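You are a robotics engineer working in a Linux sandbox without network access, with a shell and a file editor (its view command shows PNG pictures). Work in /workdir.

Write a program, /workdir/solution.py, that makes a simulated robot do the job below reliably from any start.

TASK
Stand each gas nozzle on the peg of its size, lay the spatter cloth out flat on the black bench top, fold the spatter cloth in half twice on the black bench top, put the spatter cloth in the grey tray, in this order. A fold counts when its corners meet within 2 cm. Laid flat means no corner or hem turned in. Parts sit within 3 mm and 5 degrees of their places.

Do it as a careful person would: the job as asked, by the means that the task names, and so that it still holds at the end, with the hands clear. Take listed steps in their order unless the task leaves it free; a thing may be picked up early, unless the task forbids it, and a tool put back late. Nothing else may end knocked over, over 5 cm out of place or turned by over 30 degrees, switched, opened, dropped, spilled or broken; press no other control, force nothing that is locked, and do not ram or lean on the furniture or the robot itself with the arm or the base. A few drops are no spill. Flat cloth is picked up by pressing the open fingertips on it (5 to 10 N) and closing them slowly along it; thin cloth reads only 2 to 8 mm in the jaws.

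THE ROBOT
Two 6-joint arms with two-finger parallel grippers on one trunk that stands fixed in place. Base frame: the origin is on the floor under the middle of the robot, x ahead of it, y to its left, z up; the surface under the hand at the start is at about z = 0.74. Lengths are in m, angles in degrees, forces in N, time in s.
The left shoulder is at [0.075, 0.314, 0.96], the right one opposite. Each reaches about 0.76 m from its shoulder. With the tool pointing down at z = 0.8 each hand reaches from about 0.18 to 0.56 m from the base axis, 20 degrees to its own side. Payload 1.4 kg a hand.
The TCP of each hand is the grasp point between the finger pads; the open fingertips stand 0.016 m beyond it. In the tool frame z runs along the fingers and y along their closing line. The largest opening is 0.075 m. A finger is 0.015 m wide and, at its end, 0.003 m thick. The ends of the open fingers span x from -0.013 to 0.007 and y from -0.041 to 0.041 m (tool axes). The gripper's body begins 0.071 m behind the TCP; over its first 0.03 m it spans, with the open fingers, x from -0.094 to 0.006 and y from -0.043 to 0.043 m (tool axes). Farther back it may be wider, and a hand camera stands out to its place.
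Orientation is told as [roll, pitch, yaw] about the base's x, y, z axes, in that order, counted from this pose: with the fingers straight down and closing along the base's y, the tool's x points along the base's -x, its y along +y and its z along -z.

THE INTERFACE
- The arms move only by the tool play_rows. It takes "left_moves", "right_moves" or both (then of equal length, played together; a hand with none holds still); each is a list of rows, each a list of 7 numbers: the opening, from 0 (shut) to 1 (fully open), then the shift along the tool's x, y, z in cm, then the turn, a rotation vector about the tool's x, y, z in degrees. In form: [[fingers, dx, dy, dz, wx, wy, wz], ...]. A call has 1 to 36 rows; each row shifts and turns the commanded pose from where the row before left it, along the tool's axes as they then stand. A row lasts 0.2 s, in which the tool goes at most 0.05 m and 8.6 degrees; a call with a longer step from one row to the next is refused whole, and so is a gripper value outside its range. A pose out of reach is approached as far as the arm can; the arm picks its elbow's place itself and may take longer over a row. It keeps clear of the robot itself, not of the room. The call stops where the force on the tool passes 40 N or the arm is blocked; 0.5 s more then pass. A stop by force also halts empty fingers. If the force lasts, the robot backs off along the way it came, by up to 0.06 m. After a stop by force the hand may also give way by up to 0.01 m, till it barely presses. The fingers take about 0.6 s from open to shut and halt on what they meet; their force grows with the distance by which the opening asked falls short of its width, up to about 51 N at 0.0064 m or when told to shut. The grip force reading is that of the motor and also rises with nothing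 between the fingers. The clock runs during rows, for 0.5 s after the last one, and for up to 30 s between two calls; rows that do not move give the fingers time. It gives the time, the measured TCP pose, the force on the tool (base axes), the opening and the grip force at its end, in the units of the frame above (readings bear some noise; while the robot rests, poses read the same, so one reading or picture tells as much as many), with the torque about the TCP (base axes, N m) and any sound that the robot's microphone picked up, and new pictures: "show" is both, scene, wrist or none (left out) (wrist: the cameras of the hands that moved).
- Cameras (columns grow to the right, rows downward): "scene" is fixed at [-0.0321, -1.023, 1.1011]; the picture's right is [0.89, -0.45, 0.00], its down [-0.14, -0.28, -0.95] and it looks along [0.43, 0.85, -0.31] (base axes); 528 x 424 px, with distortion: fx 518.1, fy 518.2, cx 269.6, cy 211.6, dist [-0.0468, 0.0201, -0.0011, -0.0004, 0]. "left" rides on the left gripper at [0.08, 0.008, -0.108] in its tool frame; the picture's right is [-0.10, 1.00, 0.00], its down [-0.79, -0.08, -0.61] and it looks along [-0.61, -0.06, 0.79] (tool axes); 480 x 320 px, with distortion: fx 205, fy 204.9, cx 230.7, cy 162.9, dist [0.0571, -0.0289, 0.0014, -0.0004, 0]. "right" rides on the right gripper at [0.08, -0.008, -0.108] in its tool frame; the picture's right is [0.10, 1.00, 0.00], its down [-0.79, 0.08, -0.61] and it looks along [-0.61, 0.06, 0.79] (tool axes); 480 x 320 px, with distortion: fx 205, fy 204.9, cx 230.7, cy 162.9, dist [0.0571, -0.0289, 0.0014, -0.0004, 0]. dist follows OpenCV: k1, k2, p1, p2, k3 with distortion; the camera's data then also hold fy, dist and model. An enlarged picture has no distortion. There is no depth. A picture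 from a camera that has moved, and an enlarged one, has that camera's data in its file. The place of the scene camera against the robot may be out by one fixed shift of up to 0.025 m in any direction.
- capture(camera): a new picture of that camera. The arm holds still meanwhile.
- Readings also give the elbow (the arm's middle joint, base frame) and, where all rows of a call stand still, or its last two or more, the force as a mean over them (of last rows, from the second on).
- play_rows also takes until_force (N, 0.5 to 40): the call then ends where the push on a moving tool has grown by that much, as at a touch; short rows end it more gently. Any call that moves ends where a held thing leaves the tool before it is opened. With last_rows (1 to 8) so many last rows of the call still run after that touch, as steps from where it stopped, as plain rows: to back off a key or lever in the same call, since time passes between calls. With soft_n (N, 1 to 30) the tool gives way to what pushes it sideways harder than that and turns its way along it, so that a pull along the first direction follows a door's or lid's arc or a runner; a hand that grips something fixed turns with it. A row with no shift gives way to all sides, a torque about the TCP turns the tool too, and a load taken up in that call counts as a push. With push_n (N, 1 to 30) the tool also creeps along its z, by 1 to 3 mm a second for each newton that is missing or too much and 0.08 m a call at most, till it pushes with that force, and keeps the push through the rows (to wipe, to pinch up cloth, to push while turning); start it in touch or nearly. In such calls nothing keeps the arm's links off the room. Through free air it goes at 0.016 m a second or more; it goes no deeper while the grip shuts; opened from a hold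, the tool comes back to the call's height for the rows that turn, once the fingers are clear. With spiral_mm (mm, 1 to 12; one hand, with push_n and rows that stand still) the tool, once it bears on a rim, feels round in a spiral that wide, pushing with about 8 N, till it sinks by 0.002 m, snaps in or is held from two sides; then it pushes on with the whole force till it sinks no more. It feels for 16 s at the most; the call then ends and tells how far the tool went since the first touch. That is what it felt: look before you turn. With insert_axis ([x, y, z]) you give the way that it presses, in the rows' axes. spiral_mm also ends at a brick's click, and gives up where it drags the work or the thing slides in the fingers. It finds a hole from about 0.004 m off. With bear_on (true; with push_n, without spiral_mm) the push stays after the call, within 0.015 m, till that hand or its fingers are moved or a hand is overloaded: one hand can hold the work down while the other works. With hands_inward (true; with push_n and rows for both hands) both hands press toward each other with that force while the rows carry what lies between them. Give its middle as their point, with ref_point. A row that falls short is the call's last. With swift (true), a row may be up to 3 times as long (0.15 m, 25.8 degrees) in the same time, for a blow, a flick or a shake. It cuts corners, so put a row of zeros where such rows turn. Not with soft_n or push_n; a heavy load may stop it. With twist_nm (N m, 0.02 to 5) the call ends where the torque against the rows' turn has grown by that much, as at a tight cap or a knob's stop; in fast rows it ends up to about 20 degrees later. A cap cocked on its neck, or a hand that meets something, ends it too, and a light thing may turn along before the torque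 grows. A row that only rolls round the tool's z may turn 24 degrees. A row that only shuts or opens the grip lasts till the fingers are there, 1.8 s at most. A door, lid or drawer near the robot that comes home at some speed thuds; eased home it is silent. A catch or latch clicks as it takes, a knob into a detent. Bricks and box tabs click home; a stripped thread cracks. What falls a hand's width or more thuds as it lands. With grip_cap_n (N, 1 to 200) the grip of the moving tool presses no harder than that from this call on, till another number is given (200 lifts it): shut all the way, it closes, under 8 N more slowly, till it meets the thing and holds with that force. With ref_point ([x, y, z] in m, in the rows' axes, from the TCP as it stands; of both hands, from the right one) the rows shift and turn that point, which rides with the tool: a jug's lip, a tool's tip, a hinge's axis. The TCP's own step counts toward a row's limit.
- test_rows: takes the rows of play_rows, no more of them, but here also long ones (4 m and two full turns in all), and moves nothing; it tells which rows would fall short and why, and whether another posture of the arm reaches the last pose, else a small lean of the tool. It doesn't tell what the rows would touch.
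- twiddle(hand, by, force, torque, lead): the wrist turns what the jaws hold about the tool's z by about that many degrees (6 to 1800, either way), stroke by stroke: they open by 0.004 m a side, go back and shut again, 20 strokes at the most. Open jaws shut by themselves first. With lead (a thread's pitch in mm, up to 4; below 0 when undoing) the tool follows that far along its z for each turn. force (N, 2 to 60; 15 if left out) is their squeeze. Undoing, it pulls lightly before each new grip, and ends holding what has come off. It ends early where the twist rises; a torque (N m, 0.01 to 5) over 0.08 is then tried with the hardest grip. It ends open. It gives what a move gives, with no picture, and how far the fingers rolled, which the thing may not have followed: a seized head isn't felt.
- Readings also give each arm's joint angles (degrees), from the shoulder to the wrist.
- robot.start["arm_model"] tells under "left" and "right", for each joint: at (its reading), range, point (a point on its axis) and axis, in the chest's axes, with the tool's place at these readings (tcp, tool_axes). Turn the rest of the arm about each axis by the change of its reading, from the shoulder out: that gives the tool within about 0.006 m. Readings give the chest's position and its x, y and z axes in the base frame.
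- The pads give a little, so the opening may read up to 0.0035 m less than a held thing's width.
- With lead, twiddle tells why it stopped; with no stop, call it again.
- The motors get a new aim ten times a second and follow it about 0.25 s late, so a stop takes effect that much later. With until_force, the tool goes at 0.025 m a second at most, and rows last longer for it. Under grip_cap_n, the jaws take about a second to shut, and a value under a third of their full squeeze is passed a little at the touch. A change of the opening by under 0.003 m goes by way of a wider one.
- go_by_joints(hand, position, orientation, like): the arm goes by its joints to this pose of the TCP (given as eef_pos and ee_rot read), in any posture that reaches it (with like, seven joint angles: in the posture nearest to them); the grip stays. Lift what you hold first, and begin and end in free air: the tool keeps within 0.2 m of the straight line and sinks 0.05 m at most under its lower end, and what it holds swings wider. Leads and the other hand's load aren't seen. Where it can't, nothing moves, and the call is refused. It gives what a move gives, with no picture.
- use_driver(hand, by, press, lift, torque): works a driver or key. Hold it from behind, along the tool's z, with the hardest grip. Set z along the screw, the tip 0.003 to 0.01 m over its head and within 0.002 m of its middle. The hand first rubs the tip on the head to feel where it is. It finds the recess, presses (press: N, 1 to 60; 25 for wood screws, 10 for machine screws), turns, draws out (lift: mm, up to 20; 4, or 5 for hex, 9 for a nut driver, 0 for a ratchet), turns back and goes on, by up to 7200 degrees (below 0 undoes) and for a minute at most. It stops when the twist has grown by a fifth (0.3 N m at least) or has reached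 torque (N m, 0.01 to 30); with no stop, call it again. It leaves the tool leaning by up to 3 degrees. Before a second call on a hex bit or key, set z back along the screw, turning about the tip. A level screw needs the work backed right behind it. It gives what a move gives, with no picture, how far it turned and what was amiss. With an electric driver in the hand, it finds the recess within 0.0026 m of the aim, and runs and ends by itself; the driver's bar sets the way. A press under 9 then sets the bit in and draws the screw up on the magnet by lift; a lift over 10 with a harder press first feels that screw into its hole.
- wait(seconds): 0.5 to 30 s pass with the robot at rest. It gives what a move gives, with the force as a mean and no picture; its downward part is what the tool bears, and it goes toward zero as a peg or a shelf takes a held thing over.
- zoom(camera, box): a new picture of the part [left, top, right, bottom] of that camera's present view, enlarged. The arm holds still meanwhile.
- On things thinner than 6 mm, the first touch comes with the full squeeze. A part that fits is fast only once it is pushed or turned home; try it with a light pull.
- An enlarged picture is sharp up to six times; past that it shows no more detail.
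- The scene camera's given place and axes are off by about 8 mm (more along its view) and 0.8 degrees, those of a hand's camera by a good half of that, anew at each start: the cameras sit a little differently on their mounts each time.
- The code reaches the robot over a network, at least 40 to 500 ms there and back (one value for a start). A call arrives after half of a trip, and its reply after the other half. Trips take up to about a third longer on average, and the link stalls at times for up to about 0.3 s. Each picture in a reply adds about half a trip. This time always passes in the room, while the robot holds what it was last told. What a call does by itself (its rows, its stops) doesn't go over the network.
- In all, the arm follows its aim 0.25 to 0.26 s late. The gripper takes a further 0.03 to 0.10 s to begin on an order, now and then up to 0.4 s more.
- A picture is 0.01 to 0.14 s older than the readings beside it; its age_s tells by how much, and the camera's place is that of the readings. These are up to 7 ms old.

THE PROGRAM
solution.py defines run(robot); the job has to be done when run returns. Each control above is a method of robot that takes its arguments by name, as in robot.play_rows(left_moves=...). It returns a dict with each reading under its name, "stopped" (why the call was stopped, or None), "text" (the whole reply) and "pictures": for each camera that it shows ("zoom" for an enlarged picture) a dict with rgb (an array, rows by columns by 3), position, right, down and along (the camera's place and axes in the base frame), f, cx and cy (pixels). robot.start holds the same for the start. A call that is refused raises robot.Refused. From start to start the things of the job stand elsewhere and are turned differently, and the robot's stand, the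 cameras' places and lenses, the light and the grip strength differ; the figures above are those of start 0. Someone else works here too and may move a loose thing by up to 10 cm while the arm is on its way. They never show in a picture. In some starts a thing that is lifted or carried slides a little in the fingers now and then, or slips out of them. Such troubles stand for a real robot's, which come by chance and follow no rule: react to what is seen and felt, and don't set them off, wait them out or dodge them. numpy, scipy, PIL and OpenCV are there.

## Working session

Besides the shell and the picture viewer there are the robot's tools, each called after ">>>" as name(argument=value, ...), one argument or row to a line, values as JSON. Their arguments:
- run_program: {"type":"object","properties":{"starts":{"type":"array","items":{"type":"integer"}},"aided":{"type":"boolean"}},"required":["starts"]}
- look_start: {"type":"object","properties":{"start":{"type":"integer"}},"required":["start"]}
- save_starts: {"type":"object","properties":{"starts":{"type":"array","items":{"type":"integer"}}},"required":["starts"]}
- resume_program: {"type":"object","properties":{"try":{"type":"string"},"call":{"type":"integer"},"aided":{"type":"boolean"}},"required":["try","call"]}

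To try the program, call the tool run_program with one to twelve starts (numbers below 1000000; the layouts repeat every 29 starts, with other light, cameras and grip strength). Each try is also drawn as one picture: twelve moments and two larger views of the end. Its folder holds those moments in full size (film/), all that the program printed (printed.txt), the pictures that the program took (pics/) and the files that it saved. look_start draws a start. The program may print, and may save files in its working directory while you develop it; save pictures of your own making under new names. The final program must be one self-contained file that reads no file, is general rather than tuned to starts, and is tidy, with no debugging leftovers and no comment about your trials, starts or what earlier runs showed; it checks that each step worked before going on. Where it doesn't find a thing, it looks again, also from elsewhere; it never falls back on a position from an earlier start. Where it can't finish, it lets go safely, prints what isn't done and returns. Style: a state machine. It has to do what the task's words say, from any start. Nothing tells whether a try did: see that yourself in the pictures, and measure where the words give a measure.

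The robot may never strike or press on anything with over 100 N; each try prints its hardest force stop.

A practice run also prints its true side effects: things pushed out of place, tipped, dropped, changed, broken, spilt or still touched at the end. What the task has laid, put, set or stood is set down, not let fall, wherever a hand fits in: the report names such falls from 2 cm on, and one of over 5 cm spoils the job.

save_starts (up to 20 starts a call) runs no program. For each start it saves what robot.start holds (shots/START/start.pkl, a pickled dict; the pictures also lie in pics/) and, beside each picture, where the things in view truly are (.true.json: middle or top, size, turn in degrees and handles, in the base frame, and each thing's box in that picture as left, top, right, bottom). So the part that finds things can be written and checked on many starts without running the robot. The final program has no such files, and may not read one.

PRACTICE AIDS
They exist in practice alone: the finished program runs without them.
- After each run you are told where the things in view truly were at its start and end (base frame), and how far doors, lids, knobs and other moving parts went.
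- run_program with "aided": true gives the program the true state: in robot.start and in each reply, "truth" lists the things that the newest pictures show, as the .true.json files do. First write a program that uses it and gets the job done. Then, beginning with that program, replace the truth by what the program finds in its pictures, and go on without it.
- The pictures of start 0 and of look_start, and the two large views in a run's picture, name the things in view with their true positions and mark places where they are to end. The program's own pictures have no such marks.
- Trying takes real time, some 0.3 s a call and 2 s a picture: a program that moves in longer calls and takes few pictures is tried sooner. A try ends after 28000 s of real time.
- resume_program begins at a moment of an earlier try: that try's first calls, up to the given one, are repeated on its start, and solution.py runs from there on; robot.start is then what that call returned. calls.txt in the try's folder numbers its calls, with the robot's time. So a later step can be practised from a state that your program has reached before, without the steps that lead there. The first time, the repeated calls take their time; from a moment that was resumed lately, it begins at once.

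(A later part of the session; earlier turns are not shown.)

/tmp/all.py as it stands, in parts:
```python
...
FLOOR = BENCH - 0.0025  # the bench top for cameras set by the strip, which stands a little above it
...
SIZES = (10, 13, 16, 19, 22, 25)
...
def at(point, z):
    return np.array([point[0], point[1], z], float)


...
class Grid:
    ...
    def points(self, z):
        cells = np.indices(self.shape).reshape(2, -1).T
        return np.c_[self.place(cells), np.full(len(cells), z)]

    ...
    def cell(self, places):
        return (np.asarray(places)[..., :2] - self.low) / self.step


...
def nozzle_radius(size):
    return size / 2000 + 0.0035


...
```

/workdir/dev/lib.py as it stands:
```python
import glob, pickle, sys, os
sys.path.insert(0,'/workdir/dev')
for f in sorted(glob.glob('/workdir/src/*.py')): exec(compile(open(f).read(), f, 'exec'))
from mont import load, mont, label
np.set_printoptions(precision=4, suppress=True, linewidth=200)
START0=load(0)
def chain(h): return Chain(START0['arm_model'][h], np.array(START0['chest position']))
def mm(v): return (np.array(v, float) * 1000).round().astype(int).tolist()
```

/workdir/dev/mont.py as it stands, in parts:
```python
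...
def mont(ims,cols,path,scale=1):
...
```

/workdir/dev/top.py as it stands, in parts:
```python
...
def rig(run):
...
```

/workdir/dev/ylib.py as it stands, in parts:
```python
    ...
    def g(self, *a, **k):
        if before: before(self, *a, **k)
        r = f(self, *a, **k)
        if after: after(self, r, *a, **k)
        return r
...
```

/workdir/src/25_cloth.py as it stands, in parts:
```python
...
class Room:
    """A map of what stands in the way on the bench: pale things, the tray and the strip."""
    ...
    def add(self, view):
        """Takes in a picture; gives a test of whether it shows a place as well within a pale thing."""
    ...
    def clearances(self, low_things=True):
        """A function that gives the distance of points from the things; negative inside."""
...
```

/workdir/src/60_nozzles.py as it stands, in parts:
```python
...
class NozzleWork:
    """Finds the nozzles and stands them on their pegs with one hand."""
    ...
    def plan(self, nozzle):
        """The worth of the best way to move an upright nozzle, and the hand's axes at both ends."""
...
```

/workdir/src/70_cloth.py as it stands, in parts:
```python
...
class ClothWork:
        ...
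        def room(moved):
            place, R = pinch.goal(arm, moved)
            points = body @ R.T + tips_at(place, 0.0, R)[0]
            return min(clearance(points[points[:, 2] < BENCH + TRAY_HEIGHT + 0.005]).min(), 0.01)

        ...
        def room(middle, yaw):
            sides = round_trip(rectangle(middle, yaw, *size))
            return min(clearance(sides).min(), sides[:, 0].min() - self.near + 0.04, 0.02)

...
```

>>> run_program(
  starts=[30,32,34,36,38,39,42,43,44,46,50,57],
  aided=true,
)

```text
start 30: the program ran to its end; ended at 1020 s after 784 calls; force stops 0; side effects: none; picture: runs/095_start30/film.png
truly, at the start (base frame, m): ten millimetre gas nozzle middle [0.388, 0.447, 0.756], turned -37.0 degrees; thirteen millimetre gas nozzle middle [0.467, 0.362, 0.758], turned -84.0 degrees; sixteen millimetre gas nozzle middle [0.412, 0.398, 0.759], turned -49.0 degrees; nineteen millimetre gas nozzle middle [0.491, 0.42, 0.761], turned -2.0 degrees; twenty-two millimetre gas nozzle middle [0.573, 0.395, 0.762], turned 152.0 degrees; twenty-five millimetre gas nozzle middle [0.499, 0.472, 0.763], turned 113.0 degrees; spatter cloth middle [0.43, 0.041, 0.745], its own corners [[0.397, 0.009, 0.744], [0.306, -0.185, 0.741], [0.324, -0.053, 0.742], [0.591, 0.266, 0.765]], 51% lying open; black bench top top [0.55, 0.02, 0.74], turned -90.0 degrees; grey tray top [0.436, -0.385, 0.744], turned -109.0 degrees
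truly, at the end (base frame, m): ten millimetre gas nozzle middle [0.286, 0.31, 0.77], turned -39.0 degrees; twenty-two millimetre gas nozzle middle [0.497, 0.31, 0.776], turned 154.0 degrees; twenty-five millimetre gas nozzle middle [0.55, 0.309, 0.777], turned 73.0 degrees; spatter cloth middle [0.408, -0.393, 0.755], its own corners [[0.335, -0.274, 0.751], [0.444, -0.306, 0.745], [0.459, -0.294, 0.746], [0.391, -0.23, 0.766]], 32% lying open; black bench top top [0.55, 0.02, 0.74], turned -90.0 degrees; grey tray top [0.436, -0.385, 0.744], turned -109.0 degrees; grey tray middle [0.436, -0.385, 0.757], turned -109.0 degrees; wide bush middle [0.395, 0.84, 0.757], turned -90.0 degrees
#283 noz t307
#331 s L[-20,-5,-3,-1] s[417,360,447,356]b6 1.8 2.7
#359 n L[-2,0,-4,4] s[438,363,444,355]b6 2.4/2.4
#390 f1 [-8,9][-2,8] s[174,438,174,451]b12 turn_l 2.1/2.4 i1 i4
fold_second: the hands do not get to their places
fold_second: the hands do not get to their places
#456 f2 y-23 M29 [-12,3,16][14,9,5][9,2,4] 3.9/4.5
#548 q M20 [5,-15,9][9,-18,4][2,-11,2] s[216,182,207,201]b8 put_in
put_in_tray: the fingers do not hold all layers of the cloth
#612 q M15 [-1,-7,13][11,-5,4][1,-10,3] s[201,183,208,195]b18 put_in 3.0
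put_in_tray: the fingers do not hold all layers of the cloth
#693 q M376 [-153,337,7][-97,330,1][2,-6,4] s[414,153,285,172]b97 put_in 2.7
put_in_tray: the fingers do not hold all layers of the cloth
#756 q M374 [-206,306,7][-144,307,1][3,-4,4] s[387,141,284,182]b90 put_in 2.7
#783 tray M126 [-6,113,11][54,75,26][16,-10,6] out139 done4 2.4
Not done: put the cloth in the tray
real 1903

start 32: the program ran to its end; ended at 709 s after 590 calls; force stops 0; side effects: none; picture: runs/095_start32/film.png
truly, at the start (base frame, m): ten millimetre gas nozzle middle [0.576, 0.411, 0.756], turned 22.0 degrees; thirteen millimetre gas nozzle middle [0.347, 0.555, 0.758], turned 43.0 degrees; sixteen millimetre gas nozzle middle [0.516, 0.437, 0.759], turned 3.0 degrees; nineteen millimetre gas nozzle middle [0.486, 0.507, 0.761], turned 97.0 degrees; twenty-two millimetre gas nozzle middle [0.401, 0.509, 0.762], turned -118.0 degrees; twenty-five millimetre gas nozzle middle [0.506, 0.582, 0.763], turned 49.0 degrees; spatter cloth middle [0.509, 0.082, 0.745], its own corners [[0.477, 0.049, 0.744], [0.394, -0.148, 0.741], [0.406, -0.016, 0.742], [0.662, 0.312, 0.765]], 51% lying open; black bench top top [0.6, 0.07, 0.74], turned -90.0 degrees; grey tray top [0.519, -0.32, 0.744], turned -85.0 degrees; grey tray middle [0.519, -0.32, 0.757], turned -85.0 degrees
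truly, at the end (base frame, m): ten millimetre gas nozzle middle [0.335, 0.36, 0.77], turned 72.0 degrees; thirteen millimetre gas nozzle middle [0.388, 0.36, 0.772], turned 23.0 degrees; sixteen millimetre gas nozzle middle [0.441, 0.36, 0.773], turned -6.0 degrees; nineteen millimetre gas nozzle middle [0.494, 0.359, 0.775], turned 100.0 degrees; twenty-two millimetre gas nozzle middle [0.547, 0.36, 0.776], turned -122.0 degrees; twenty-five millimetre gas nozzle middle [0.6, 0.36, 0.777], turned 54.0 degrees; spatter cloth middle [0.486, -0.342, 0.748], its own corners [[0.402, -0.232, 0.751], [0.416, -0.23, 0.745], [0.412, -0.231, 0.749], [0.421, -0.232, 0.754]], 27% lying open; black bench top top [0.6, 0.07, 0.74], turned -90.0 degrees; grey tray top [0.519, -0.32, 0.744], turned -85.0 degrees; grey tray middle [0.519, -0.32, 0.757], turned -85.0 degrees
move_nozzle: the 16 mm nozzle is not as it was seen before
move_nozzle: the 10 mm nozzle is not seen on its peg
#323 noz t364
#366 s L[-18,-5,-5,0] s[420,352,442,350]b7 2.2 2.8
#395 n L[-3,2,-6,-11] s[438,351,438,341]b8 2.8/2.8
#411 nd L[-9,1,0,3] s[433,358,448,354]b5
#438 f1 [14,4][-4,0] s[158,437,181,455]b11 turn_l 2.5/2.5 i12 i5
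fold_second: the hands do not get to their places
#493 f2 y-14 M18 [-1,6,16][1,-6,17][1,5,3] 4.5/3.1
#558 q M15 [8,9,8][6,-6,9][0,5,3] s[182,213,182,215]b8 put_in
#589 tray M19 [-1,14,11][-2,-5,14][-1,4,9] out95 done5 14.0
real 1209

start 34: the program ran to its end; ended at 791 s after 578 calls; force stops 0; side effects: none; picture: runs/095_start34/film.png
truly, at the start (base frame, m): ten millimetre gas nozzle middle [0.416, 0.41, 0.756], turned 133.0 degrees; thirteen millimetre gas nozzle middle [0.365, 0.492, 0.758], turned -154.0 degrees; sixteen millimetre gas nozzle middle [0.306, 0.417, 0.759], turned -116.0 degrees; nineteen millimetre gas nozzle middle [0.567, 0.499, 0.761], turned -131.0 degrees; twenty-two millimetre gas nozzle middle [0.473, 0.343, 0.762], turned -62.0 degrees; twenty-five millimetre gas nozzle middle [0.604, 0.345, 0.763], turned -87.0 degrees; spatter cloth middle [0.462, -0.047, 0.745], its own corners [[0.424, -0.073, 0.744], [0.306, -0.252, 0.741], [0.343, -0.124, 0.742], [0.654, 0.153, 0.765]], 52% lying open; black bench top top [0.6, -0.03, 0.74], turned -90.0 degrees; grey tray top [0.469, -0.455, 0.744], turned -95.0 degrees; wide bush middle [0.445, 0.79, 0.757], turned -90.0 degrees; corner boss middle [0.5, 0.79, 0.757], turned -90.0 degrees; wide bush middle [0.445, 0.84, 0.757], turned -90.0 degrees
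truly, at the end (base frame, m): twenty-two millimetre gas nozzle middle [0.547, 0.259, 0.776], turned -62.0 degrees; twenty-five millimetre gas nozzle middle [0.6, 0.26, 0.777], turned -85.0 degrees; spatter cloth middle [0.44, -0.469, 0.748], its own corners [[0.375, -0.354, 0.749], [0.385, -0.354, 0.745], [0.381, -0.343, 0.748], [0.381, -0.343, 0.75]], 28% lying open; black bench top top [0.6, -0.03, 0.74], turned -90.0 degrees; grey tray top [0.469, -0.455, 0.744], turned -95.0 degrees; grey tray middle [0.469, -0.455, 0.757], turned -95.0 degrees; wide bush middle [0.445, 0.79, 0.757], turned -90.0 degrees
#328 noz t377
#376 s L[-13,-3,-1,-2] s[425,358,453,354]b8 2.5 2.3
#409 n L[0,1,-2,4] s[439,356,442,364]b10 2.3/2.3
#435 f1 [-10,10][-7,10] s[178,436,175,447]b13 turn_l 2.7/2.3 i-3 i4
#481 f2 y-8 M18 [3,7,17][12,11,5][10,7,3] 3.4/4.6
#546 q M18 [9,10,6][13,12,5][11,8,3] s[205,218,190,217]b6 put_in
#577 tray M13 [-1,10,9][11,5,10][11,5,8] out105 done5 12.5
real 1215

start 36: the program ran to its end; ended at 1061 s after 726 calls; force stops 0; side effects: none; picture: runs/095_start36/film.png
truly, at the start (base frame, m): ten millimetre gas nozzle middle [0.244, 0.352, 0.756], turned -46.0 degrees; thirteen millimetre gas nozzle middle [0.499, 0.365, 0.758], turned 28.0 degrees; sixteen millimetre gas nozzle middle [0.297, 0.468, 0.759], turned -110.0 degrees; nineteen millimetre gas nozzle middle [0.531, 0.294, 0.761], turned -95.0 degrees; twenty-two millimetre gas nozzle middle [0.297, 0.315, 0.762], turned -102.0 degrees; twenty-five millimetre gas nozzle middle [0.361, 0.326, 0.763], turned 100.0 degrees; spatter cloth middle [0.409, -0.059, 0.745], its own corners [[0.373, -0.088, 0.744], [0.269, -0.275, 0.741], [0.296, -0.144, 0.742], [0.598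, 0.147, 0.757]], 52% lying open; black bench top top [0.5, -0.08, 0.74], turned -90.0 degrees; grey tray top [0.374, -0.487, 0.744], turned -98.0 degrees; nozzle leaflet middle [0.688, 0.283, 0.873], turned -96.0 degrees; grey tray middle [0.374, -0.487, 0.757], turned -98.0 degrees
truly, at the end (base frame, m): thirteen millimetre gas nozzle middle [0.288, 0.21, 0.772], turned 28.0 degrees; sixteen millimetre gas nozzle middle [0.342, 0.21, 0.773], turned -113.0 degrees; nineteen millimetre gas nozzle middle [0.394, 0.21, 0.775], turned -170.0 degrees; twenty-two millimetre gas nozzle middle [0.447, 0.21, 0.776], turned -99.0 degrees; twenty-five millimetre gas nozzle middle [0.5, 0.21, 0.777], turned 97.0 degrees; spatter cloth middle [0.491, 0.015, 0.748], its own corners [[0.612, 0.065, 0.744], [0.58, 0.04, 0.741], [0.583, 0.04, 0.742], [0.619, 0.054, 0.741]], 23% lying open; black bench top top [0.5, -0.08, 0.74], turned -90.0 degrees; grey tray top [0.374, -0.487, 0.744], turned -98.0 degrees; grey tray middle [0.374, -0.487, 0.757], turned -98.0 degrees; wide bush middle [0.345, 0.74, 0.757], turned -90.0 degrees; corner boss middle [0.4, 0.74, 0.757], turned -90.0 degrees; wide bush middle [0.345, 0.79, 0.757], turned -90.0 degrees; corner boss middle [0.45, 0.74, 0.757], turned -90.0 degrees; slotted top plate middle [0.27, 0.835, 0.766], turned -90.0 degrees; corner boss middle [0.4, 0.79, 0.757], turned -90.0 degrees; corner boss middle [0.45, 0.79, 0.757], turned -90.0 degrees
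#269 noz t334
#313 s L[-16,-6,-60,1] s[421,353,394,337]b43 2.2 2.9
#337 s3 L[-5,0,-68,-27] s[436,362,361,365]b6
#368 n L[0,2,-46,6] s[441,364,400,357]b40 2.7/2.5
#401 f L[-4,-70,-4,-22] s[446,289,445,342]b10 2.2/2.2
#434 n L[-2,-2,-11,4] s[442,357,435,356]b12 2.3/2.3
fold_first: the cloth is not held at its middle
#460 s L[-5,-106,-6,-96] s[430,255,440,254]b13 2.2/2.3 i27 i9
#496 n L[-2,-32,-8,-19] s[433,329,437,333]b12 2.3/2.3
#511 nd L[-4,1,-2,0] s[441,359,442,356]b10
#542 f1 [-12,11][-8,9] s[180,440,173,440]b16 turn_l 2.2/2.3 i-5 i3
#585 f2 y0 M30 [-11,8,23][14,10,6][12,6,4] 2.9/5.0
#632 q M83 [28,28,75][24,2,40][3,-1,1] s[128,187,160,228]b26 wipe
wipe: the hands do not get to their places
#649 q M57 [26,20,48][29,-2,35][1,0,1] s[157,186,193,208]b27 wipe
wipe: the hands do not get to their places
#674 q M41 [13,33,13][31,25,12][2,2,2] s[150,190,164,212]b24 wipe
wipe: the hands do not get to their places
#699 q M44 [21,38,3][32,30,1][4,2,2] s[139,192,161,206]b19 wipe
wipe: the hands do not get to their places
#725 q M41 [18,36,4][29,29,1][3,1,2] s[145,186,164,204]b25 wipe
Not done: fold the cloth twice; put the cloth in the tray
real 1883

start 38: the program ran to its end; ended at 308 s after 303 calls; force stops 0; side effects: none; picture: runs/095_start38/film.png
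truly, at the start (base frame, m): ten millimetre gas nozzle middle [0.324, 0.467, 0.756], turned -64.0 degrees; thirteen millimetre gas nozzle middle [0.531, 0.441, 0.758], turned 64.0 degrees; sixteen millimetre gas nozzle middle [0.394, 0.433, 0.759], turned 120.0 degrees; nineteen millimetre gas nozzle middle [0.451, 0.391, 0.761], turned 170.0 degrees; twenty-two millimetre gas nozzle middle [0.674, 0.578, 0.762], turned 68.0 degrees; twenty-five millimetre gas nozzle middle [0.646, 0.404, 0.763], turned -13.0 degrees; spatter cloth middle [0.481, 0.056, 0.745], its own corners [[0.445, 0.027, 0.744], [0.34, -0.159, 0.741], [0.368, -0.029, 0.742], [0.659, 0.268, 0.765]], 51% lying open; black bench top top [0.6, 0.02, 0.74], turned -90.0 degrees; grey tray top [0.552, -0.376, 0.744], turned -103.0 degrees
truly, at the end (base frame, m): ten millimetre gas nozzle middle [0.335, 0.31, 0.77], turned -63.0 degrees; thirteen millimetre gas nozzle middle [0.388, 0.31, 0.772], turned 60.0 degrees; sixteen millimetre gas nozzle middle [0.441, 0.31, 0.773], turned 120.0 degrees; nineteen millimetre gas nozzle middle [0.494, 0.309, 0.775], turned 167.0 degrees; twenty-two millimetre gas nozzle middle [0.674, 0.578, 0.762], turned 68.0 degrees; twenty-five millimetre gas nozzle middle [0.6, 0.31, 0.777], turned -21.0 degrees; spatter cloth middle [0.481, 0.056, 0.745], its own corners [[0.445, 0.027, 0.744], [0.34, -0.159, 0.741], [0.368, -0.029, 0.742], [0.659, 0.268, 0.765]], 51% lying open; black bench top top [0.6, 0.02, 0.74], turned -90.0 degrees; grey tray top [0.552, -0.376, 0.744], turned -103.0 degrees; grey tray middle [0.552, -0.376, 0.757], turned -103.0 degrees
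move_nozzle: no nozzle can be taken
move_nozzle: no nozzle can be taken
move_nozzle: no nozzle can be taken
move_nozzle: no nozzle can be taken
move_nozzle: no nozzle can be taken
move_nozzle: no nozzle can be taken
move_nozzle: no nozzle can be taken
move_nozzle: no nozzle can be taken
move_nozzle: no nozzle can be taken
move_nozzle: no nozzle can be taken
move_nozzle: no nozzle can be taken
move_nozzle: no nozzle can be taken
Not done: stand the nozzles on their pegs; lay the cloth flat; fold the cloth once; fold the cloth twice; put the cloth in the tray
real 353

start 39: the program ran to its end; ended at 960 s after 653 calls; force stops 0; side effects: none; picture: runs/095_start39/film.png
truly, at the start (base frame, m): ten millimetre gas nozzle middle [0.45, 0.48, 0.756], turned 47.0 degrees; thirteen millimetre gas nozzle middle [0.584, 0.433, 0.758], turned 77.0 degrees; sixteen millimetre gas nozzle middle [0.323, 0.357, 0.759], turned -120.0 degrees; nineteen millimetre gas nozzle middle [0.382, 0.352, 0.761], turned 14.0 degrees; twenty-two millimetre gas nozzle middle [0.637, 0.453, 0.762], turned 86.0 degrees; twenty-five millimetre gas nozzle middle [0.47, 0.361, 0.763], turned 137.0 degrees; spatter cloth middle [0.44, -0.046, 0.745], its own corners [[0.4, -0.069, 0.744], [0.267, -0.236, 0.741], [0.315, -0.112, 0.742], [0.649, 0.135, 0.765]], 52% lying open; black bench top top [0.6, -0.03, 0.74], turned -90.0 degrees; grey tray top [0.508, -0.455, 0.744], turned -92.0 degrees; wide bush middle [0.445, 0.79, 0.757], turned -90.0 degrees; corner boss middle [0.5, 0.79, 0.757], turned -90.0 degrees; wide bush middle [0.445, 0.84, 0.757], turned -90.0 degrees
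truly, at the end (base frame, m): thirteen millimetre gas nozzle middle [0.388, 0.259, 0.772], turned 75.0 degrees; sixteen millimetre gas nozzle middle [0.441, 0.26, 0.773], turned -118.0 degrees; nineteen millimetre gas nozzle middle [0.494, 0.259, 0.775], turned 10.0 degrees; twenty-two millimetre gas nozzle middle [0.548, 0.26, 0.776], turned 85.0 degrees; twenty-five millimetre gas nozzle middle [0.601, 0.259, 0.777], turned 134.0 degrees; spatter cloth middle [0.495, -0.465, 0.749], its own corners [[0.432, -0.352, 0.75], [0.429, -0.355, 0.745], [0.432, -0.337, 0.749], [0.436, -0.345, 0.75]], 28% lying open; black bench top top [0.6, -0.03, 0.74], turned -90.0 degrees; grey tray top [0.508, -0.455, 0.744], turned -92.0 degrees; grey tray middle [0.508, -0.455, 0.757], turned -92.0 degrees; wide bush middle [0.445, 0.79, 0.757], turned -90.0 degrees
#326 noz t420
#376 s L[-17,-5,-2,3] s[420,365,450,355]b7 1.8 2.2
#407 n L[0,3,-2,-19] s[438,363,451,337]b7 2.2/2.4
#422 nd L[-5,4,1,3] s[438,369,456,354]b6
fold_first: the cloth is not held at its middle
#450 sd L[-4,-99,-4,-116] s[437,263,449,236]b4 2.4/2.4 i23 i12
#486 n L[-1,2,-5,1] s[442,363,450,350]b6 2.2/2.2
#512 f1 [-3,12][-17,32] s[179,436,177,456]b6 turn_l 2.2/2.2 i0 i8
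#557 f2 y2 M35 [9,9,7][25,15,8][30,19,1] 2.4/4.8
#621 q M34 [26,9,5][27,12,3][30,17,1] s[200,219,174,219]b9 put_in
#652 tray M19 [3,-3,10][10,-6,10][18,-2,9] out100 done5 11.8
real 1629

start 42: the program ran to its end; ended at 1082 s after 761 calls; force stops 0; side effects: none; picture: runs/095_start42/film.png
truly, at the start (base frame, m): ten millimetre gas nozzle middle [0.314, 0.54, 0.756], turned 133.0 degrees; thirteen millimetre gas nozzle middle [0.326, 0.598, 0.758], turned 101.0 degrees; sixteen millimetre gas nozzle middle [0.33, 0.645, 0.759], turned 124.0 degrees; nineteen millimetre gas nozzle middle [0.566, 0.495, 0.761], turned 91.0 degrees; twenty-two millimetre gas nozzle middle [0.439, 0.523, 0.762], turned 78.0 degrees; twenty-five millimetre gas nozzle middle [0.404, 0.636, 0.763], turned 177.0 degrees; spatter cloth middle [0.496, 0.102, 0.745], its own corners [[0.457, 0.078, 0.744], [0.33, -0.095, 0.741], [0.372, 0.031, 0.742], [0.706, 0.284, 0.76]], 52% lying open; black bench top top [0.6, 0.12, 0.74], turned -90.0 degrees; grey tray top [0.465, -0.275, 0.744], turned -101.0 degrees; grey tray middle [0.465, -0.275, 0.757], turned -101.0 degrees
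truly, at the end (base frame, m): ten millimetre gas nozzle middle [0.335, 0.409, 0.77], turned 130.0 degrees; thirteen millimetre gas nozzle middle [0.388, 0.41, 0.772], turned 100.0 degrees; sixteen millimetre gas nozzle middle [0.441, 0.41, 0.773], turned 4.0 degrees; nineteen millimetre gas nozzle middle [0.494, 0.409, 0.775], turned 96.0 degrees; twenty-two millimetre gas nozzle middle [0.547, 0.41, 0.776], turned 80.0 degrees; twenty-five millimetre gas nozzle middle [0.6, 0.41, 0.777], turned 172.0 degrees; spatter cloth middle [0.431, -0.277, 0.748], its own corners [[0.35, -0.173, 0.746], [0.386, -0.163, 0.745], [0.389, -0.142, 0.745], [0.382, -0.14, 0.745]], 29% lying open; black bench top top [0.6, 0.12, 0.74], turned -90.0 degrees; grey tray top [0.465, -0.275, 0.744], turned -101.0 degrees; grey tray middle [0.465, -0.275, 0.757], turned -101.0 degrees
#283 noz t352
#331 s L[-90,-39,-39,-100] s[386,311,427,281]b24 1.5 2.3
#368 n L[-72,-14,-40,-5] s[400,343,422,341]b17 2.7/2.3
#386 n1 L[-88,-18,-40,-7] s[382,341,428,339]b23
#424 f L[-16,-45,-36,-114] s[422,301,397,260]b74 2.3/3.0
#458 n L[-7,-5,-30,-6] s[433,345,420,347]b10 2.3/2.7
#475 nd L[-10,-2,-5,-4] s[430,354,444,346]b9
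#500 f1 [-1,13][-3,13] s[184,435,173,443]b12 turn_l 2.3/2.3 i-5 i4
#548 f2 y-12 M47 [-32,11,20][8,10,3][12,3,3] 3.0/6.5
#612 q M16 [8,10,11][12,11,3][13,4,3] s[202,214,194,213]b8 put_in
put_in_tray: the fingers do not hold all layers of the cloth
#676 q M20 [4,14,11][15,14,2][16,7,2] s[196,215,193,217]b9 put_in 3.4
put_in_tray: the fingers do not hold all layers of the cloth
#733 q M23 [7,18,9][17,16,1][18,8,1] s[203,214,192,220]b6 put_in 4.9
#760 tray M50 [-16,34,6][22,8,5][21,1,5] out115 done5 11.8
real 2063

start 43: the program ran to its end; ended at 893 s after 698 calls; force stops 0; side effects: none; picture: runs/095_start43/film.png
truly, at the start (base frame, m): ten millimetre gas nozzle middle [0.405, 0.496, 0.756], turned 58.0 degrees; thirteen millimetre gas nozzle middle [0.295, 0.395, 0.758], turned -3.0 degrees; sixteen millimetre gas nozzle middle [0.34, 0.44, 0.759], turned -85.0 degrees; nineteen millimetre gas nozzle middle [0.488, 0.425, 0.761], turned 105.0 degrees; twenty-two millimetre gas nozzle middle [0.538, 0.446, 0.762], turned 90.0 degrees; twenty-five millimetre gas nozzle middle [0.411, 0.404, 0.763], turned 34.0 degrees; spatter cloth middle [0.346, 0.026, 0.745], its own corners [[0.308, 0.0, 0.744], [0.187, -0.177, 0.741], [0.226, -0.05, 0.742], [0.541, 0.222, 0.765]], 52% lying open; black bench top top [0.5, 0.02, 0.74], turned -90.0 degrees; grey tray top [0.422, -0.388, 0.744], turned -93.0 degrees; wide bush middle [0.345, 0.84, 0.757], turned -90.0 degrees; corner boss middle [0.4, 0.84, 0.757], turned -90.0 degrees
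truly, at the end (base frame, m): ten millimetre gas nozzle middle [0.235, 0.31, 0.77], turned 62.0 degrees; thirteen millimetre gas nozzle middle [0.288, 0.31, 0.772], turned -3.0 degrees; sixteen millimetre gas nozzle middle [0.341, 0.31, 0.773], turned -23.0 degrees; nineteen millimetre gas nozzle middle [0.394, 0.31, 0.775], turned 109.0 degrees; twenty-two millimetre gas nozzle middle [0.447, 0.31, 0.776], turned 165.0 degrees; twenty-five millimetre gas nozzle middle [0.5, 0.31, 0.777], turned 38.0 degrees; spatter cloth middle [0.394, -0.401, 0.748], its own corners [[0.326, -0.292, 0.753], [0.336, -0.285, 0.745], [0.332, -0.276, 0.747], [0.341, -0.271, 0.755]], 28% lying open; black bench top top [0.5, 0.02, 0.74], turned -90.0 degrees; grey tray top [0.422, -0.388, 0.744], turned -93.0 degrees; grey tray middle [0.422, -0.388, 0.757], turned -93.0 degrees; wide bush middle [0.345, 0.84, 0.757], turned -90.0 degrees; corner boss middle [0.4, 0.84, 0.757], turned -90.0 degrees
move_nozzle: the 25 mm nozzle is not as it was seen before
move_nozzle: the 19 mm nozzle is not as it was seen before
move_nozzle: the nozzle has slipped out
#411 noz t472
#459 s L[-9,-58,1,1] s[403,314,443,349]b7 2.1 2.6
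#480 s1 L[-32,-14,-1,3] s[401,349,441,352]b11
#513 n L[0,-37,1,6] s[430,320,441,356]b8 2.3/2.3
#529 nd L[-3,2,1,6] s[435,360,448,348]b7
#556 f1 [-7,7][-8,9] s[174,437,170,456]b10 turn_l 2.6/2.9 i-2 i-4
#602 f2 y-4 M32 [-16,-2,20][15,3,15][8,9,3] 2.6/6.0
#666 q M22 [17,-2,10][21,2,8][9,8,2] s[189,212,173,215]b8 put_in
#697 tray M26 [-8,9,13][14,-4,15][9,5,7] out106 done5 11.2
real 1409

start 44: the program ran to its end; ended at 661 s after 432 calls; force stops 0; side effects: none; picture: runs/095_start44/film.png
truly, at the start (base frame, m): ten millimetre gas nozzle middle [0.484, 0.332, 0.756], turned 55.0 degrees; thirteen millimetre gas nozzle middle [0.242, 0.337, 0.758], turned 8.0 degrees; sixteen millimetre gas nozzle middle [0.338, 0.437, 0.759], turned 64.0 degrees; nineteen millimetre gas nozzle middle [0.273, 0.418, 0.761], turned -112.0 degrees; twenty-two millimetre gas nozzle middle [0.481, 0.428, 0.762], turned 149.0 degrees; twenty-five millimetre gas nozzle middle [0.236, 0.484, 0.763], turned -33.0 degrees; spatter cloth middle [0.349, -0.047, 0.745], its own corners [[0.315, -0.076, 0.745], [0.214, -0.27, 0.744], [0.239, -0.135, 0.742], [0.515, 0.175, 0.766]], 52% lying open; black bench top top [0.5, -0.03, 0.74], turned -90.0 degrees; grey tray top [0.316, -0.401, 0.744], turned -89.0 degrees; wide bush middle [0.345, 0.79, 0.757], turned -90.0 degrees; corner boss middle [0.4, 0.79, 0.757], turned -90.0 degrees; wide bush middle [0.345, 0.84, 0.757], turned -90.0 degrees; corner boss middle [0.45, 0.79, 0.757], turned -90.0 degrees; slotted top plate middle [0.27, 0.885, 0.766], turned -90.0 degrees; corner boss middle [0.4, 0.84, 0.757], turned -90.0 degrees; grey tray middle [0.316, -0.401, 0.757], turned -89.0 degrees
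truly, at the end (base frame, m): ten millimetre gas nozzle middle [0.235, 0.259, 0.77], turned 9.0 degrees; thirteen millimetre gas nozzle middle [0.288, 0.26, 0.772], turned 7.0 degrees; sixteen millimetre gas nozzle middle [0.341, 0.26, 0.773], turned 61.0 degrees; nineteen millimetre gas nozzle middle [0.394, 0.26, 0.775], turned -158.0 degrees; twenty-two millimetre gas nozzle middle [0.447, 0.26, 0.776], turned 146.0 degrees; twenty-five millimetre gas nozzle middle [0.5, 0.259, 0.777], turned -95.0 degrees; spatter cloth middle [0.382, -0.01, 0.76], its own corners [[0.413, 0.056, 0.741], [0.493, -0.11, 0.741], [0.391, -0.123, 0.743], [0.361, 0.091, 0.744]], 26% lying open; black bench top top [0.5, -0.03, 0.74], turned -90.0 degrees; grey tray top [0.315, -0.397, 0.744], turned -90.0 degrees; grey tray middle [0.315, -0.397, 0.757], turned -90.0 degrees; corner boss middle [0.45, 0.79, 0.757], turned -90.0 degrees
#252 noz t343
#299 s L[-114,-20,-3,0] s[368,314,444,352]b76 1.8 2.4
#323 s1 L[-135,-22,-3,4] s[361,326,442,355]b6
#356 n L[-107,-17,-3,5] s[384,331,444,356]b7 2.2/4.3
lay_near_hem: the cloth has slipped out
#381 n L[-144,-114,-287,-220] s[83,304,140,323]b110 1.9/3.5
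spread_out: a corner of the cloth is not where it was
#398 s L[-144,-114,-287,-220] s[77,301,130,312]b119
spread_out: the hands do not get to their places
#431 s L[-256,-247,-224,-287] s[270,162,267,117]b55 1.8/1.4
Not done: lay the cloth flat; fold the cloth once; fold the cloth twice; put the cloth in the tray
real 923

start 46: the program ran to its end; ended at 1036 s after 775 calls; force stops 0; side effects: none; picture: runs/095_start46/film.png
truly, at the start (base frame, m): ten millimetre gas nozzle middle [0.581, 0.482, 0.756], turned 22.0 degrees; thirteen millimetre gas nozzle middle [0.456, 0.399, 0.758], turned -76.0 degrees; sixteen millimetre gas nozzle middle [0.408, 0.298, 0.759], turned 171.0 degrees; nineteen millimetre gas nozzle middle [0.53, 0.393, 0.761], turned 13.0 degrees; twenty-two millimetre gas nozzle middle [0.595, 0.36, 0.762], turned 129.0 degrees; twenty-five millimetre gas nozzle middle [0.286, 0.37, 0.763], turned 22.0 degrees; spatter cloth middle [0.406, -0.053, 0.745], its own corners [[0.367, -0.079, 0.744], [0.246, -0.255, 0.741], [0.285, -0.128, 0.742], [0.602, 0.142, 0.765]], 52% lying open; black bench top top [0.55, -0.08, 0.74], turned -90.0 degrees; grey tray top [0.437, -0.46, 0.744], turned -85.0 degrees; wide bush middle [0.395, 0.74, 0.757], turned -90.0 degrees; corner boss middle [0.45, 0.74, 0.757], turned -90.0 degrees; wide bush middle [0.395, 0.79, 0.757], turned -90.0 degrees; slotted top plate middle [0.32, 0.835, 0.766], turned -90.0 degrees; corner boss middle [0.5, 0.74, 0.757], turned -90.0 degrees; corner boss middle [0.45, 0.79, 0.757], turned -90.0 degrees; corner boss middle [0.5, 0.79, 0.757], turned -90.0 degrees
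truly, at the end (base frame, m): ten millimetre gas nozzle middle [0.285, 0.21, 0.77], turned -19.0 degrees; thirteen millimetre gas nozzle middle [0.338, 0.21, 0.772], turned -74.0 degrees; nineteen millimetre gas nozzle middle [0.444, 0.21, 0.775], turned 8.0 degrees; twenty-two millimetre gas nozzle middle [0.497, 0.209, 0.776], turned 131.0 degrees; twenty-five millimetre gas nozzle middle [0.55, 0.21, 0.777], turned 25.0 degrees; spatter cloth middle [0.43, -0.49, 0.75], its own corners [[0.312, -0.403, 0.746], [0.355, -0.389, 0.745], [0.345, -0.386, 0.749], [0.338, -0.393, 0.75]], 27% lying open; black bench top top [0.55, -0.08, 0.74], turned -90.0 degrees; grey tray top [0.437, -0.46, 0.744], turned -85.0 degrees; grey tray middle [0.437, -0.46, 0.757], turned -85.0 degrees; wide bush middle [0.395, 0.74, 0.757], turned -90.0 degrees; corner boss middle [0.45, 0.74, 0.757], turned -90.0 degrees; wide bush middle [0.395, 0.79, 0.757], turned -90.0 degrees; slotted top plate middle [0.32, 0.835, 0.766], turned -90.0 degrees; corner boss middle [0.5, 0.74, 0.757], turned -90.0 degrees; corner boss middle [0.45, 0.79, 0.757], turned -90.0 degrees
move_nozzle: the 13 mm nozzle is not as it was seen before
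#280 noz t321
#327 s L[-30,-3,-4,-103] s[407,360,450,295]b10 2.4 2.6
#350 s3 L[-27,-1,-20,-98] s[410,354,423,297]b17
#372 s30 L[-30,2,-12,-17] s[411,355,433,334]b12
#406 n L[-1,1,-12,-1] s[439,361,439,353]b6 2.4/2.4
fold_first: the cloth is not held at its middle
#437 s L[-4,-104,-5,-122] s[440,259,445,232]b7 2.9/2.4 i21 i0
#474 n L[-2,-12,-5,-19] s[444,343,440,338]b8 2.4/2.4
#489 nd L[-1,1,0,3] s[447,364,443,351]b7
#513 f1 [-7,7][-5,6] s[177,441,177,452]b10 turn_l 2.4/2.6 i2 i0
#559 f2 y-20 M18 [-6,1,14][-2,9,16][6,4,4] 7.9/6.2
#624 q M17 [-2,7,16][4,10,14][7,5,3] s[198,216,186,215]b12 put_in
put_in_tray: the fingers do not hold all layers of the cloth
#688 q M35 [6,34,4][9,16,4][11,7,4] s[179,219,201,216]b12 put_in 3.6
put_in_tray: the fingers do not hold all layers of the cloth
#747 q M46 [5,45,2][7,16,2][12,8,3] s[176,204,210,216]b11 put_in 3.6
#774 tray M45 [-11,44,6][-3,17,10][4,10,9] out106 done5 11.5
real 1970

start 50: the program ran to its end; ended at 224 s after 220 calls; force stops 0; side effects: none; picture: runs/095_start50/film.png
truly, at the start (base frame, m): ten millimetre gas nozzle middle [0.378, 0.471, 0.756], turned 170.0 degrees; thirteen millimetre gas nozzle middle [0.285, 0.463, 0.758], turned 46.0 degrees; sixteen millimetre gas nozzle middle [0.468, 0.596, 0.759], turned -119.0 degrees; nineteen millimetre gas nozzle middle [0.408, 0.623, 0.761], turned 20.0 degrees; twenty-two millimetre gas nozzle middle [0.387, 0.542, 0.762], turned 0.0 degrees; twenty-five millimetre gas nozzle middle [0.571, 0.507, 0.763], turned -29.0 degrees; spatter cloth middle [0.515, 0.141, 0.745], its own corners [[0.477, 0.116, 0.744], [0.351, -0.058, 0.741], [0.393, 0.073, 0.742], [0.729, 0.32, 0.752]], 52% lying open; black bench top top [0.6, 0.12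, 0.74], turned -90.0 degrees; grey tray top [0.555, -0.311, 0.744], turned -92.0 degrees
truly, at the end (base frame, m): ten millimetre gas nozzle middle [0.335, 0.41, 0.77], turned 164.0 degrees; thirteen millimetre gas nozzle middle [0.389, 0.41, 0.772], turned -62.0 degrees; sixteen millimetre gas nozzle middle [0.468, 0.596, 0.759], turned -119.0 degrees; nineteen millimetre gas nozzle middle [0.408, 0.623, 0.761], turned 20.0 degrees; twenty-two millimetre gas nozzle middle [0.387, 0.542, 0.762], turned 0.0 degrees; twenty-five millimetre gas nozzle middle [0.571, 0.507, 0.763], turned -29.0 degrees; spatter cloth middle [0.515, 0.141, 0.745], its own corners [[0.477, 0.116, 0.744], [0.351, -0.058, 0.741], [0.393, 0.073, 0.742], [0.729, 0.32, 0.752]], 52% lying open; black bench top top [0.6, 0.12, 0.74], turned -90.0 degrees; grey tray top [0.555, -0.311, 0.744], turned -92.0 degrees; grey tray middle [0.555, -0.311, 0.757], turned -92.0 degrees
move_nozzle: no nozzle can be taken
move_nozzle: no nozzle can be taken
move_nozzle: no nozzle can be taken
move_nozzle: no nozzle can be taken
move_nozzle: no nozzle can be taken
move_nozzle: no nozzle can be taken
move_nozzle: no nozzle can be taken
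move_nozzle: no nozzle can be taken
move_nozzle: no nozzle can be taken
move_nozzle: no nozzle can be taken
move_nozzle: no nozzle can be taken
move_nozzle: no nozzle can be taken
Not done: stand the nozzles on their pegs; lay the cloth flat; fold the cloth once; fold the cloth twice; put the cloth in the tray
real 304

start 57: the program ran to its end; ended at 783 s after 643 calls; force stops 1, the hardest at 40 N; side effects: none; picture: runs/095_start57/film.png
truly, at the start (base frame, m): ten millimetre gas nozzle middle [0.365, 0.436, 0.756], turned 17.0 degrees; thirteen millimetre gas nozzle middle [0.541, 0.446, 0.758], turned 177.0 degrees; sixteen millimetre gas nozzle middle [0.304, 0.436, 0.759], turned -139.0 degrees; nineteen millimetre gas nozzle middle [0.586, 0.397, 0.761], turned -110.0 degrees; twenty-two millimetre gas nozzle middle [0.429, 0.44, 0.762], turned -164.0 degrees; twenty-five millimetre gas nozzle middle [0.559, 0.498, 0.763], turned 62.0 degrees; spatter cloth middle [0.492, 0.013, 0.745], its own corners [[0.466, -0.02, 0.744], [0.397, -0.228, 0.745], [0.397, -0.09, 0.742], [0.623, 0.258, 0.764]], 52% lying open; black bench top top [0.6, 0.02, 0.74], turned -90.0 degrees; grey tray top [0.488, -0.378, 0.744], turned -104.0 degrees
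truly, at the end (base frame, m): ten millimetre gas nozzle middle [0.336, 0.31, 0.77], turned 15.0 degrees; thirteen millimetre gas nozzle middle [0.388, 0.31, 0.772], turned 149.0 degrees; sixteen millimetre gas nozzle middle [0.441, 0.31, 0.773], turned -140.0 degrees; nineteen millimetre gas nozzle middle [0.494, 0.31, 0.775], turned -110.0 degrees; twenty-two millimetre gas nozzle middle [0.547, 0.31, 0.776], turned -162.0 degrees; twenty-five millimetre gas nozzle middle [0.6, 0.31, 0.777], turned 81.0 degrees; spatter cloth middle [0.46, 0.071, 0.744], its own corners [[0.274, 0.262, 0.741], [0.302, -0.132, 0.741], [0.62, -0.126, 0.757], [0.613, 0.279, 0.762]], 92% lying open; black bench top top [0.6, 0.02, 0.74], turned -90.0 degrees; grey tray top [0.608, -0.242, 0.744], turned -156.0 degrees
move_nozzle: the 22 mm nozzle is not as it was seen before
move_nozzle: the nozzle has slipped out
#400 noz t433
#449 s L[-56,-68,-27,-100] s[391,290,413,296]b67 4.1 2.0
#484 n L[-62,-79,-25,-11] s[425,306,410,332]b78 2.4/1.7
#501 n3 L[-63,-79,-25,-8] s[423,316,411,337]b78
#522 n31 L[-34,-24,-37,-3] s[406,402,461,349]b19
#548 s L[-40,-36,-33,-6] s[383,372,403,355]b51 2.4/2.0
#569 s1 L[-41,-36,-41,3] s[404,370,389,343]b7
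#587 s12 L[-32,-35,-46,2] s[412,372,412,342]b39
#619 n L[-6,-19,-39,-3] s[434,392,390,344]b10 2.4/2.4
#642 s L[-45,-32,-35,-11] s[381,405,376,358]b12 2.4/2.4
Not done: lay the cloth flat; fold the cloth once; fold the cloth twice; put the cloth in the tray
real 1158
```

```bash
cd /workdir; for k in 30 32 36; do echo == $k; grep -B2 -A12 "FREE Trace" runs/095_start$k/log.txt | grep -E "play_rows|line [0-9]+, in|Trouble" | grep -v "in run\|in g$" | cut -c1-420 | head -14; done
```

```text
== 30
#411 t=470.6 play_rows {'left_moves': 23, 'right_moves': 23} | l [0.4135, -0.0368, 0.9829] [-15.2, 7.4, 74.8] F[1.4, -1.2, 0.4] w0.0552 0.0 | r [0.2383, -0.4275, 0.9492] [0.7, -2.8, -12.7] F[1.7, -0.7, 0.0] w0.0546 0.0 {'left hand out of reach, approached as far as the arm can': 'row 1 (row 1: joint 6 at its end (1 is at the shoulder); short by 0.009 m and 7.0 degrees)'}
#412 t=471.6 play_rows {'left_moves': 23, 'right_moves': 23} | l [0.4129, -0.035, 0.982] [-14.7, 7.3, 74.9] F[0.1, 0.6, -1.0] w0.0552 0.0 | r [0.2397, -0.409, 0.9433] [1.5, -3.9, -9.0] F[1.7, -0.6, 0.8] w0.0546 0.0 {'left hand out of reach, approached as far as the arm can': 'row 1 (row 1: joint 6 at its end (1 is at the shoulder); short by 0.009 m and 7.0 degrees)'}
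  File "solution.py", line 2698, in fold_second
  File "solution.py", line 2449, in fold_second
  File "solution.py", line 2432, in take_end
#419 t=477.1 play_rows {'left_moves': 23, 'right_moves': 23} | l [0.4134, -0.042, 0.9738] [-14.4, 6.6, 74.3] F[1.9, -1.4, 1.3] w0.0546 0.1 | r [0.243, -0.4272, 0.95] [1.5, -3.7, -12.4] F[0.9, -1.0, 0.4] w0.0546 0.0 {'left hand out of reach, approached as far as the arm can': 'row 1 (row 1: joint 6 at its end (1 is at the shoulder); short by 0.01 m and 7.0 degrees)'}
#420 t=477.9 play_rows {'left_moves': 23, 'right_moves': 23} | l [0.4132, -0.0404, 0.9736] [-14.1, 6.6, 74.5] F[1.5, -2.4, 0.5] w0.0546 0.1 | r [0.2449, -0.4098, 0.9444] [2.3, -4.7, -8.8] F[0.7, -0.8, 2.2] w0.0546 0.0 {'left hand out of reach, approached as far as the arm can': 'row 1 (row 1: joint 6 at its end (1 is at the shoulder); short by 0.01 m and 7.0 degrees)'}
  File "solution.py", line 2698, in fold_second
  File "solution.py", line 2449, in fold_second
  File "solution.py", line 2432, in take_end
#566 t=689.9 play_rows {'right_moves': 5} | r [0.497, -0.1515, 0.7705] [7.2, 0.0, -14.0] F[0.7, -0.9, 1.0] w0.0576 0.1
#567 t=691.5 play_rows {'right_moves': 5} | r [0.4892, -0.1483, 0.8221] [6.2, 1.6, -13.6] F[-2.6, -1.2, -0.4] w0.0576 0.1
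  File "solution.py", line 2723, in put_in_tray
  File "solution.py", line 2534, in put_in_tray
== 32
  File "solution.py", line 2626, in move_nozzle
  File "solution.py", line 1824, in move_one
  File "solution.py", line 1787, in seat
  File "solution.py", line 1665, in take
#319 t=291.1 play_rows {'left_moves': 5} | l [0.3106, 0.3615, 0.8234] [-2.2, -43.8, -32.8] F[-0.5, 0.8, -1.1] w0.0319 0.1
  File "solution.py", line 2626, in move_nozzle
  File "solution.py", line 1824, in move_one
  File "solution.py", line 1803, in seat
    raise Trouble(f'the {size} mm nozzle is not seen on its peg')
<run_path>.Trouble: the 10 mm nozzle is not seen on its peg
#458 t=522.3 play_rows {'left_moves': 23, 'right_moves': 23} | l [0.4626, 0.0118, 0.9896] [-16.6, 8.2, 85.0] F[2.1, -0.9, 0.8] w0.0549 0.0 | r [0.2421, -0.425, 0.9511] [2.4, -4.7, -11.1] F[1.2, -0.5, 0.8] w0.0549 0.1 {'left hand out of reach, approached as far as the arm can': 'row 1 (row 1: joint 6 at its end (1 is at the shoulder); short by 0.01 m and 7.0 degrees)'}
#459 t=523.1 play_rows {'left_moves': 23, 'right_moves': 23} | l [0.4618, 0.0134, 0.9894] [-16.2, 8.1, 85.3] F[0.9, -1.0, 1.0] w0.0549 0.0 | r [0.2444, -0.4062, 0.9458] [2.9, -5.5, -7.9] F[1.6, -1.7, 1.0] w0.0549 0.0 {'left hand out of reach, approached as far as the arm can': 'row 1 (row 1: joint 6 at its end (1 is at the shoulder); short by 0.01 m and 7.0 degrees)'}
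  File "solution.py", line 2698, in fold_second
  File "solution.py", line 2449, in fold_second
== 36
  File "solution.py", line 2676, in fold_first
  File "solution.py", line 2332, in fold_first
  File "solution.py", line 2323, in take_middles
    raise Trouble('the cloth is not held at its middle')
<run_path>.Trouble: the cloth is not held at its middle
#452 t=597.8 play_rows {'left_moves': 5, 'right_moves': 5} | l [0.3339, 0.1167, 0.7746] [-0.7, 0.8, -92.3] F[2.2, -2.0, -1.4] w0.0022 55.0 | r [0.3165, -0.2801, 0.7743] [1.7, -0.3, 90.2] F[1.7, 1.0, 0.0] w0.0023 55.1
#640 t=927.7 play_rows {'left_moves': 1} | l [0.6058, 0.109, 0.7957] [18.6, -21.6, -121.4] F[0.8, 1.6, -6.6] w0.0 37.0 {'left hand out of reach, approached as far as the arm can': 'row 1 (row 1: the arm would meet the other arm; short by 0.031 m and 4.0 degrees)'}
#641 t=928.6 play_rows {'left_moves': 1} | l [0.6057, 0.109, 0.7956] [18.6, -21.6, -121.4] F[0.7, 1.3, -6.1] w0.0 37.0 {'left hand out of reach, approached as far as the arm can': 'row 1 (row 1: the arm would meet the other arm; short by 0.031 m and 4.0 degrees)'}
  File "solution.py", line 2707, in wipe
  File "solution.py", line 2487, in wipe
  File "solution.py", line 2225, in stroke
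#667 t=969.0 play_rows {'left_moves': 2} | l [0.5839, 0.0871, 0.8629] [20.1, -24.9, -126.5] F[-0.3, 0.7, 0.8] w0.0 42.2 {'left hand out of reach, approached as far as the arm can': 'row 1 (row 1: the arm would meet the other arm; short by 0.024 m and 2.0 degrees)'}
#668 t=969.9 play_rows {'left_moves': 2} | l [0.5838, 0.0871, 0.8628] [20.1, -24.9, -126.4] F[-0.2, -0.1, 1.4] w0.0 42.2 {'left hand out of reach, approached as far as the arm can': 'row 1 (row 1: the arm would meet the other arm; short by 0.025 m and 2.0 degrees)'}
  File "solution.py", line 2707, in wipe
```

```bash
cd /workdir; cat > /tmp/t.py <<'P'
exec(open('/workdir/dev/top.py').read().split("if __name__")[0])
ims=[]
for run in ('095_start38','095_start50'):
    P,view,arms,strip=rig(run); room=Room(strip)
    for p in P:
        if p['cam']=='left' and p['box'] is None and p['state']['left_gripper_width']>.07 and 22<p['n']:
            room.add(view(p))
    c=room.clearances(low_things=False); g=room.GRID
    m=(c(g.points(0)[:,:2]).reshape(g.shape)<0)
    im=np.dstack([m*255,room.bare*120,room.pale*255]).astype(np.uint8)
    T=[t for t in P[-1]['truth']+P[0]['truth'] if 'gas nozzle' in t['name']]
    for t in T: cv2.circle(im,tuple(g.cell(t['centre'])[::-1].round().astype(int).tolist()),2,(255,255,255),-1)
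    ims.append(cv2.resize(np.ascontiguousarray(im[::-1,::-1][:,:240]),None,fx=2,fy=1.684))
    ims+= [p['rgb'] for p in P if p['cam']=='left' and p['box'] is None and p['n']>22][:2]
    w=NozzleWork(arms['left'],strip,room); w.clearance=c
    for t in T[:6]:
        class N: pass
        n=N(); n.size=min(SIZES,key=lambda s:abs(2*nozzle_radius(s)-t['size'][0])); n.p=at(t['centre'],FLOOR)
        print(run,n.size,t['centre'],round(w.plan(n)[0],4),round(c([n.p])[0],3))
mont(ims,3,'/workdir/view/a.png',.85)
P
python /tmp/t.py
```

```text
095_start38 10 [0.335, 0.31, 0.77] 0.008 0.385
095_start38 13 [0.388, 0.31, 0.772] 0.008 0.332
095_start38 16 [0.441, 0.31, 0.773] 0.008 0.279
095_start38 19 [0.494, 0.309, 0.775] 0.008 0.226
095_start38 22 [0.674, 0.578, 0.762] 0.0001 0.126
095_start38 25 [0.6, 0.31, 0.777] 0.008 0.12
095_start50 10 [0.335, 0.41, 0.77] 0.008 0.065
095_start50 13 [0.389, 0.41, 0.772] -0.0016 0.011
095_start50 16 [0.468, 0.596, 0.759] -0.0307 0.162
095_start50 19 [0.408, 0.623, 0.761] -0.0284 0.2
095_start50 22 [0.387, 0.542, 0.762] -0.0262 0.124
095_start50 25 [0.571, 0.507, 0.763] -0.0243 0.073
```

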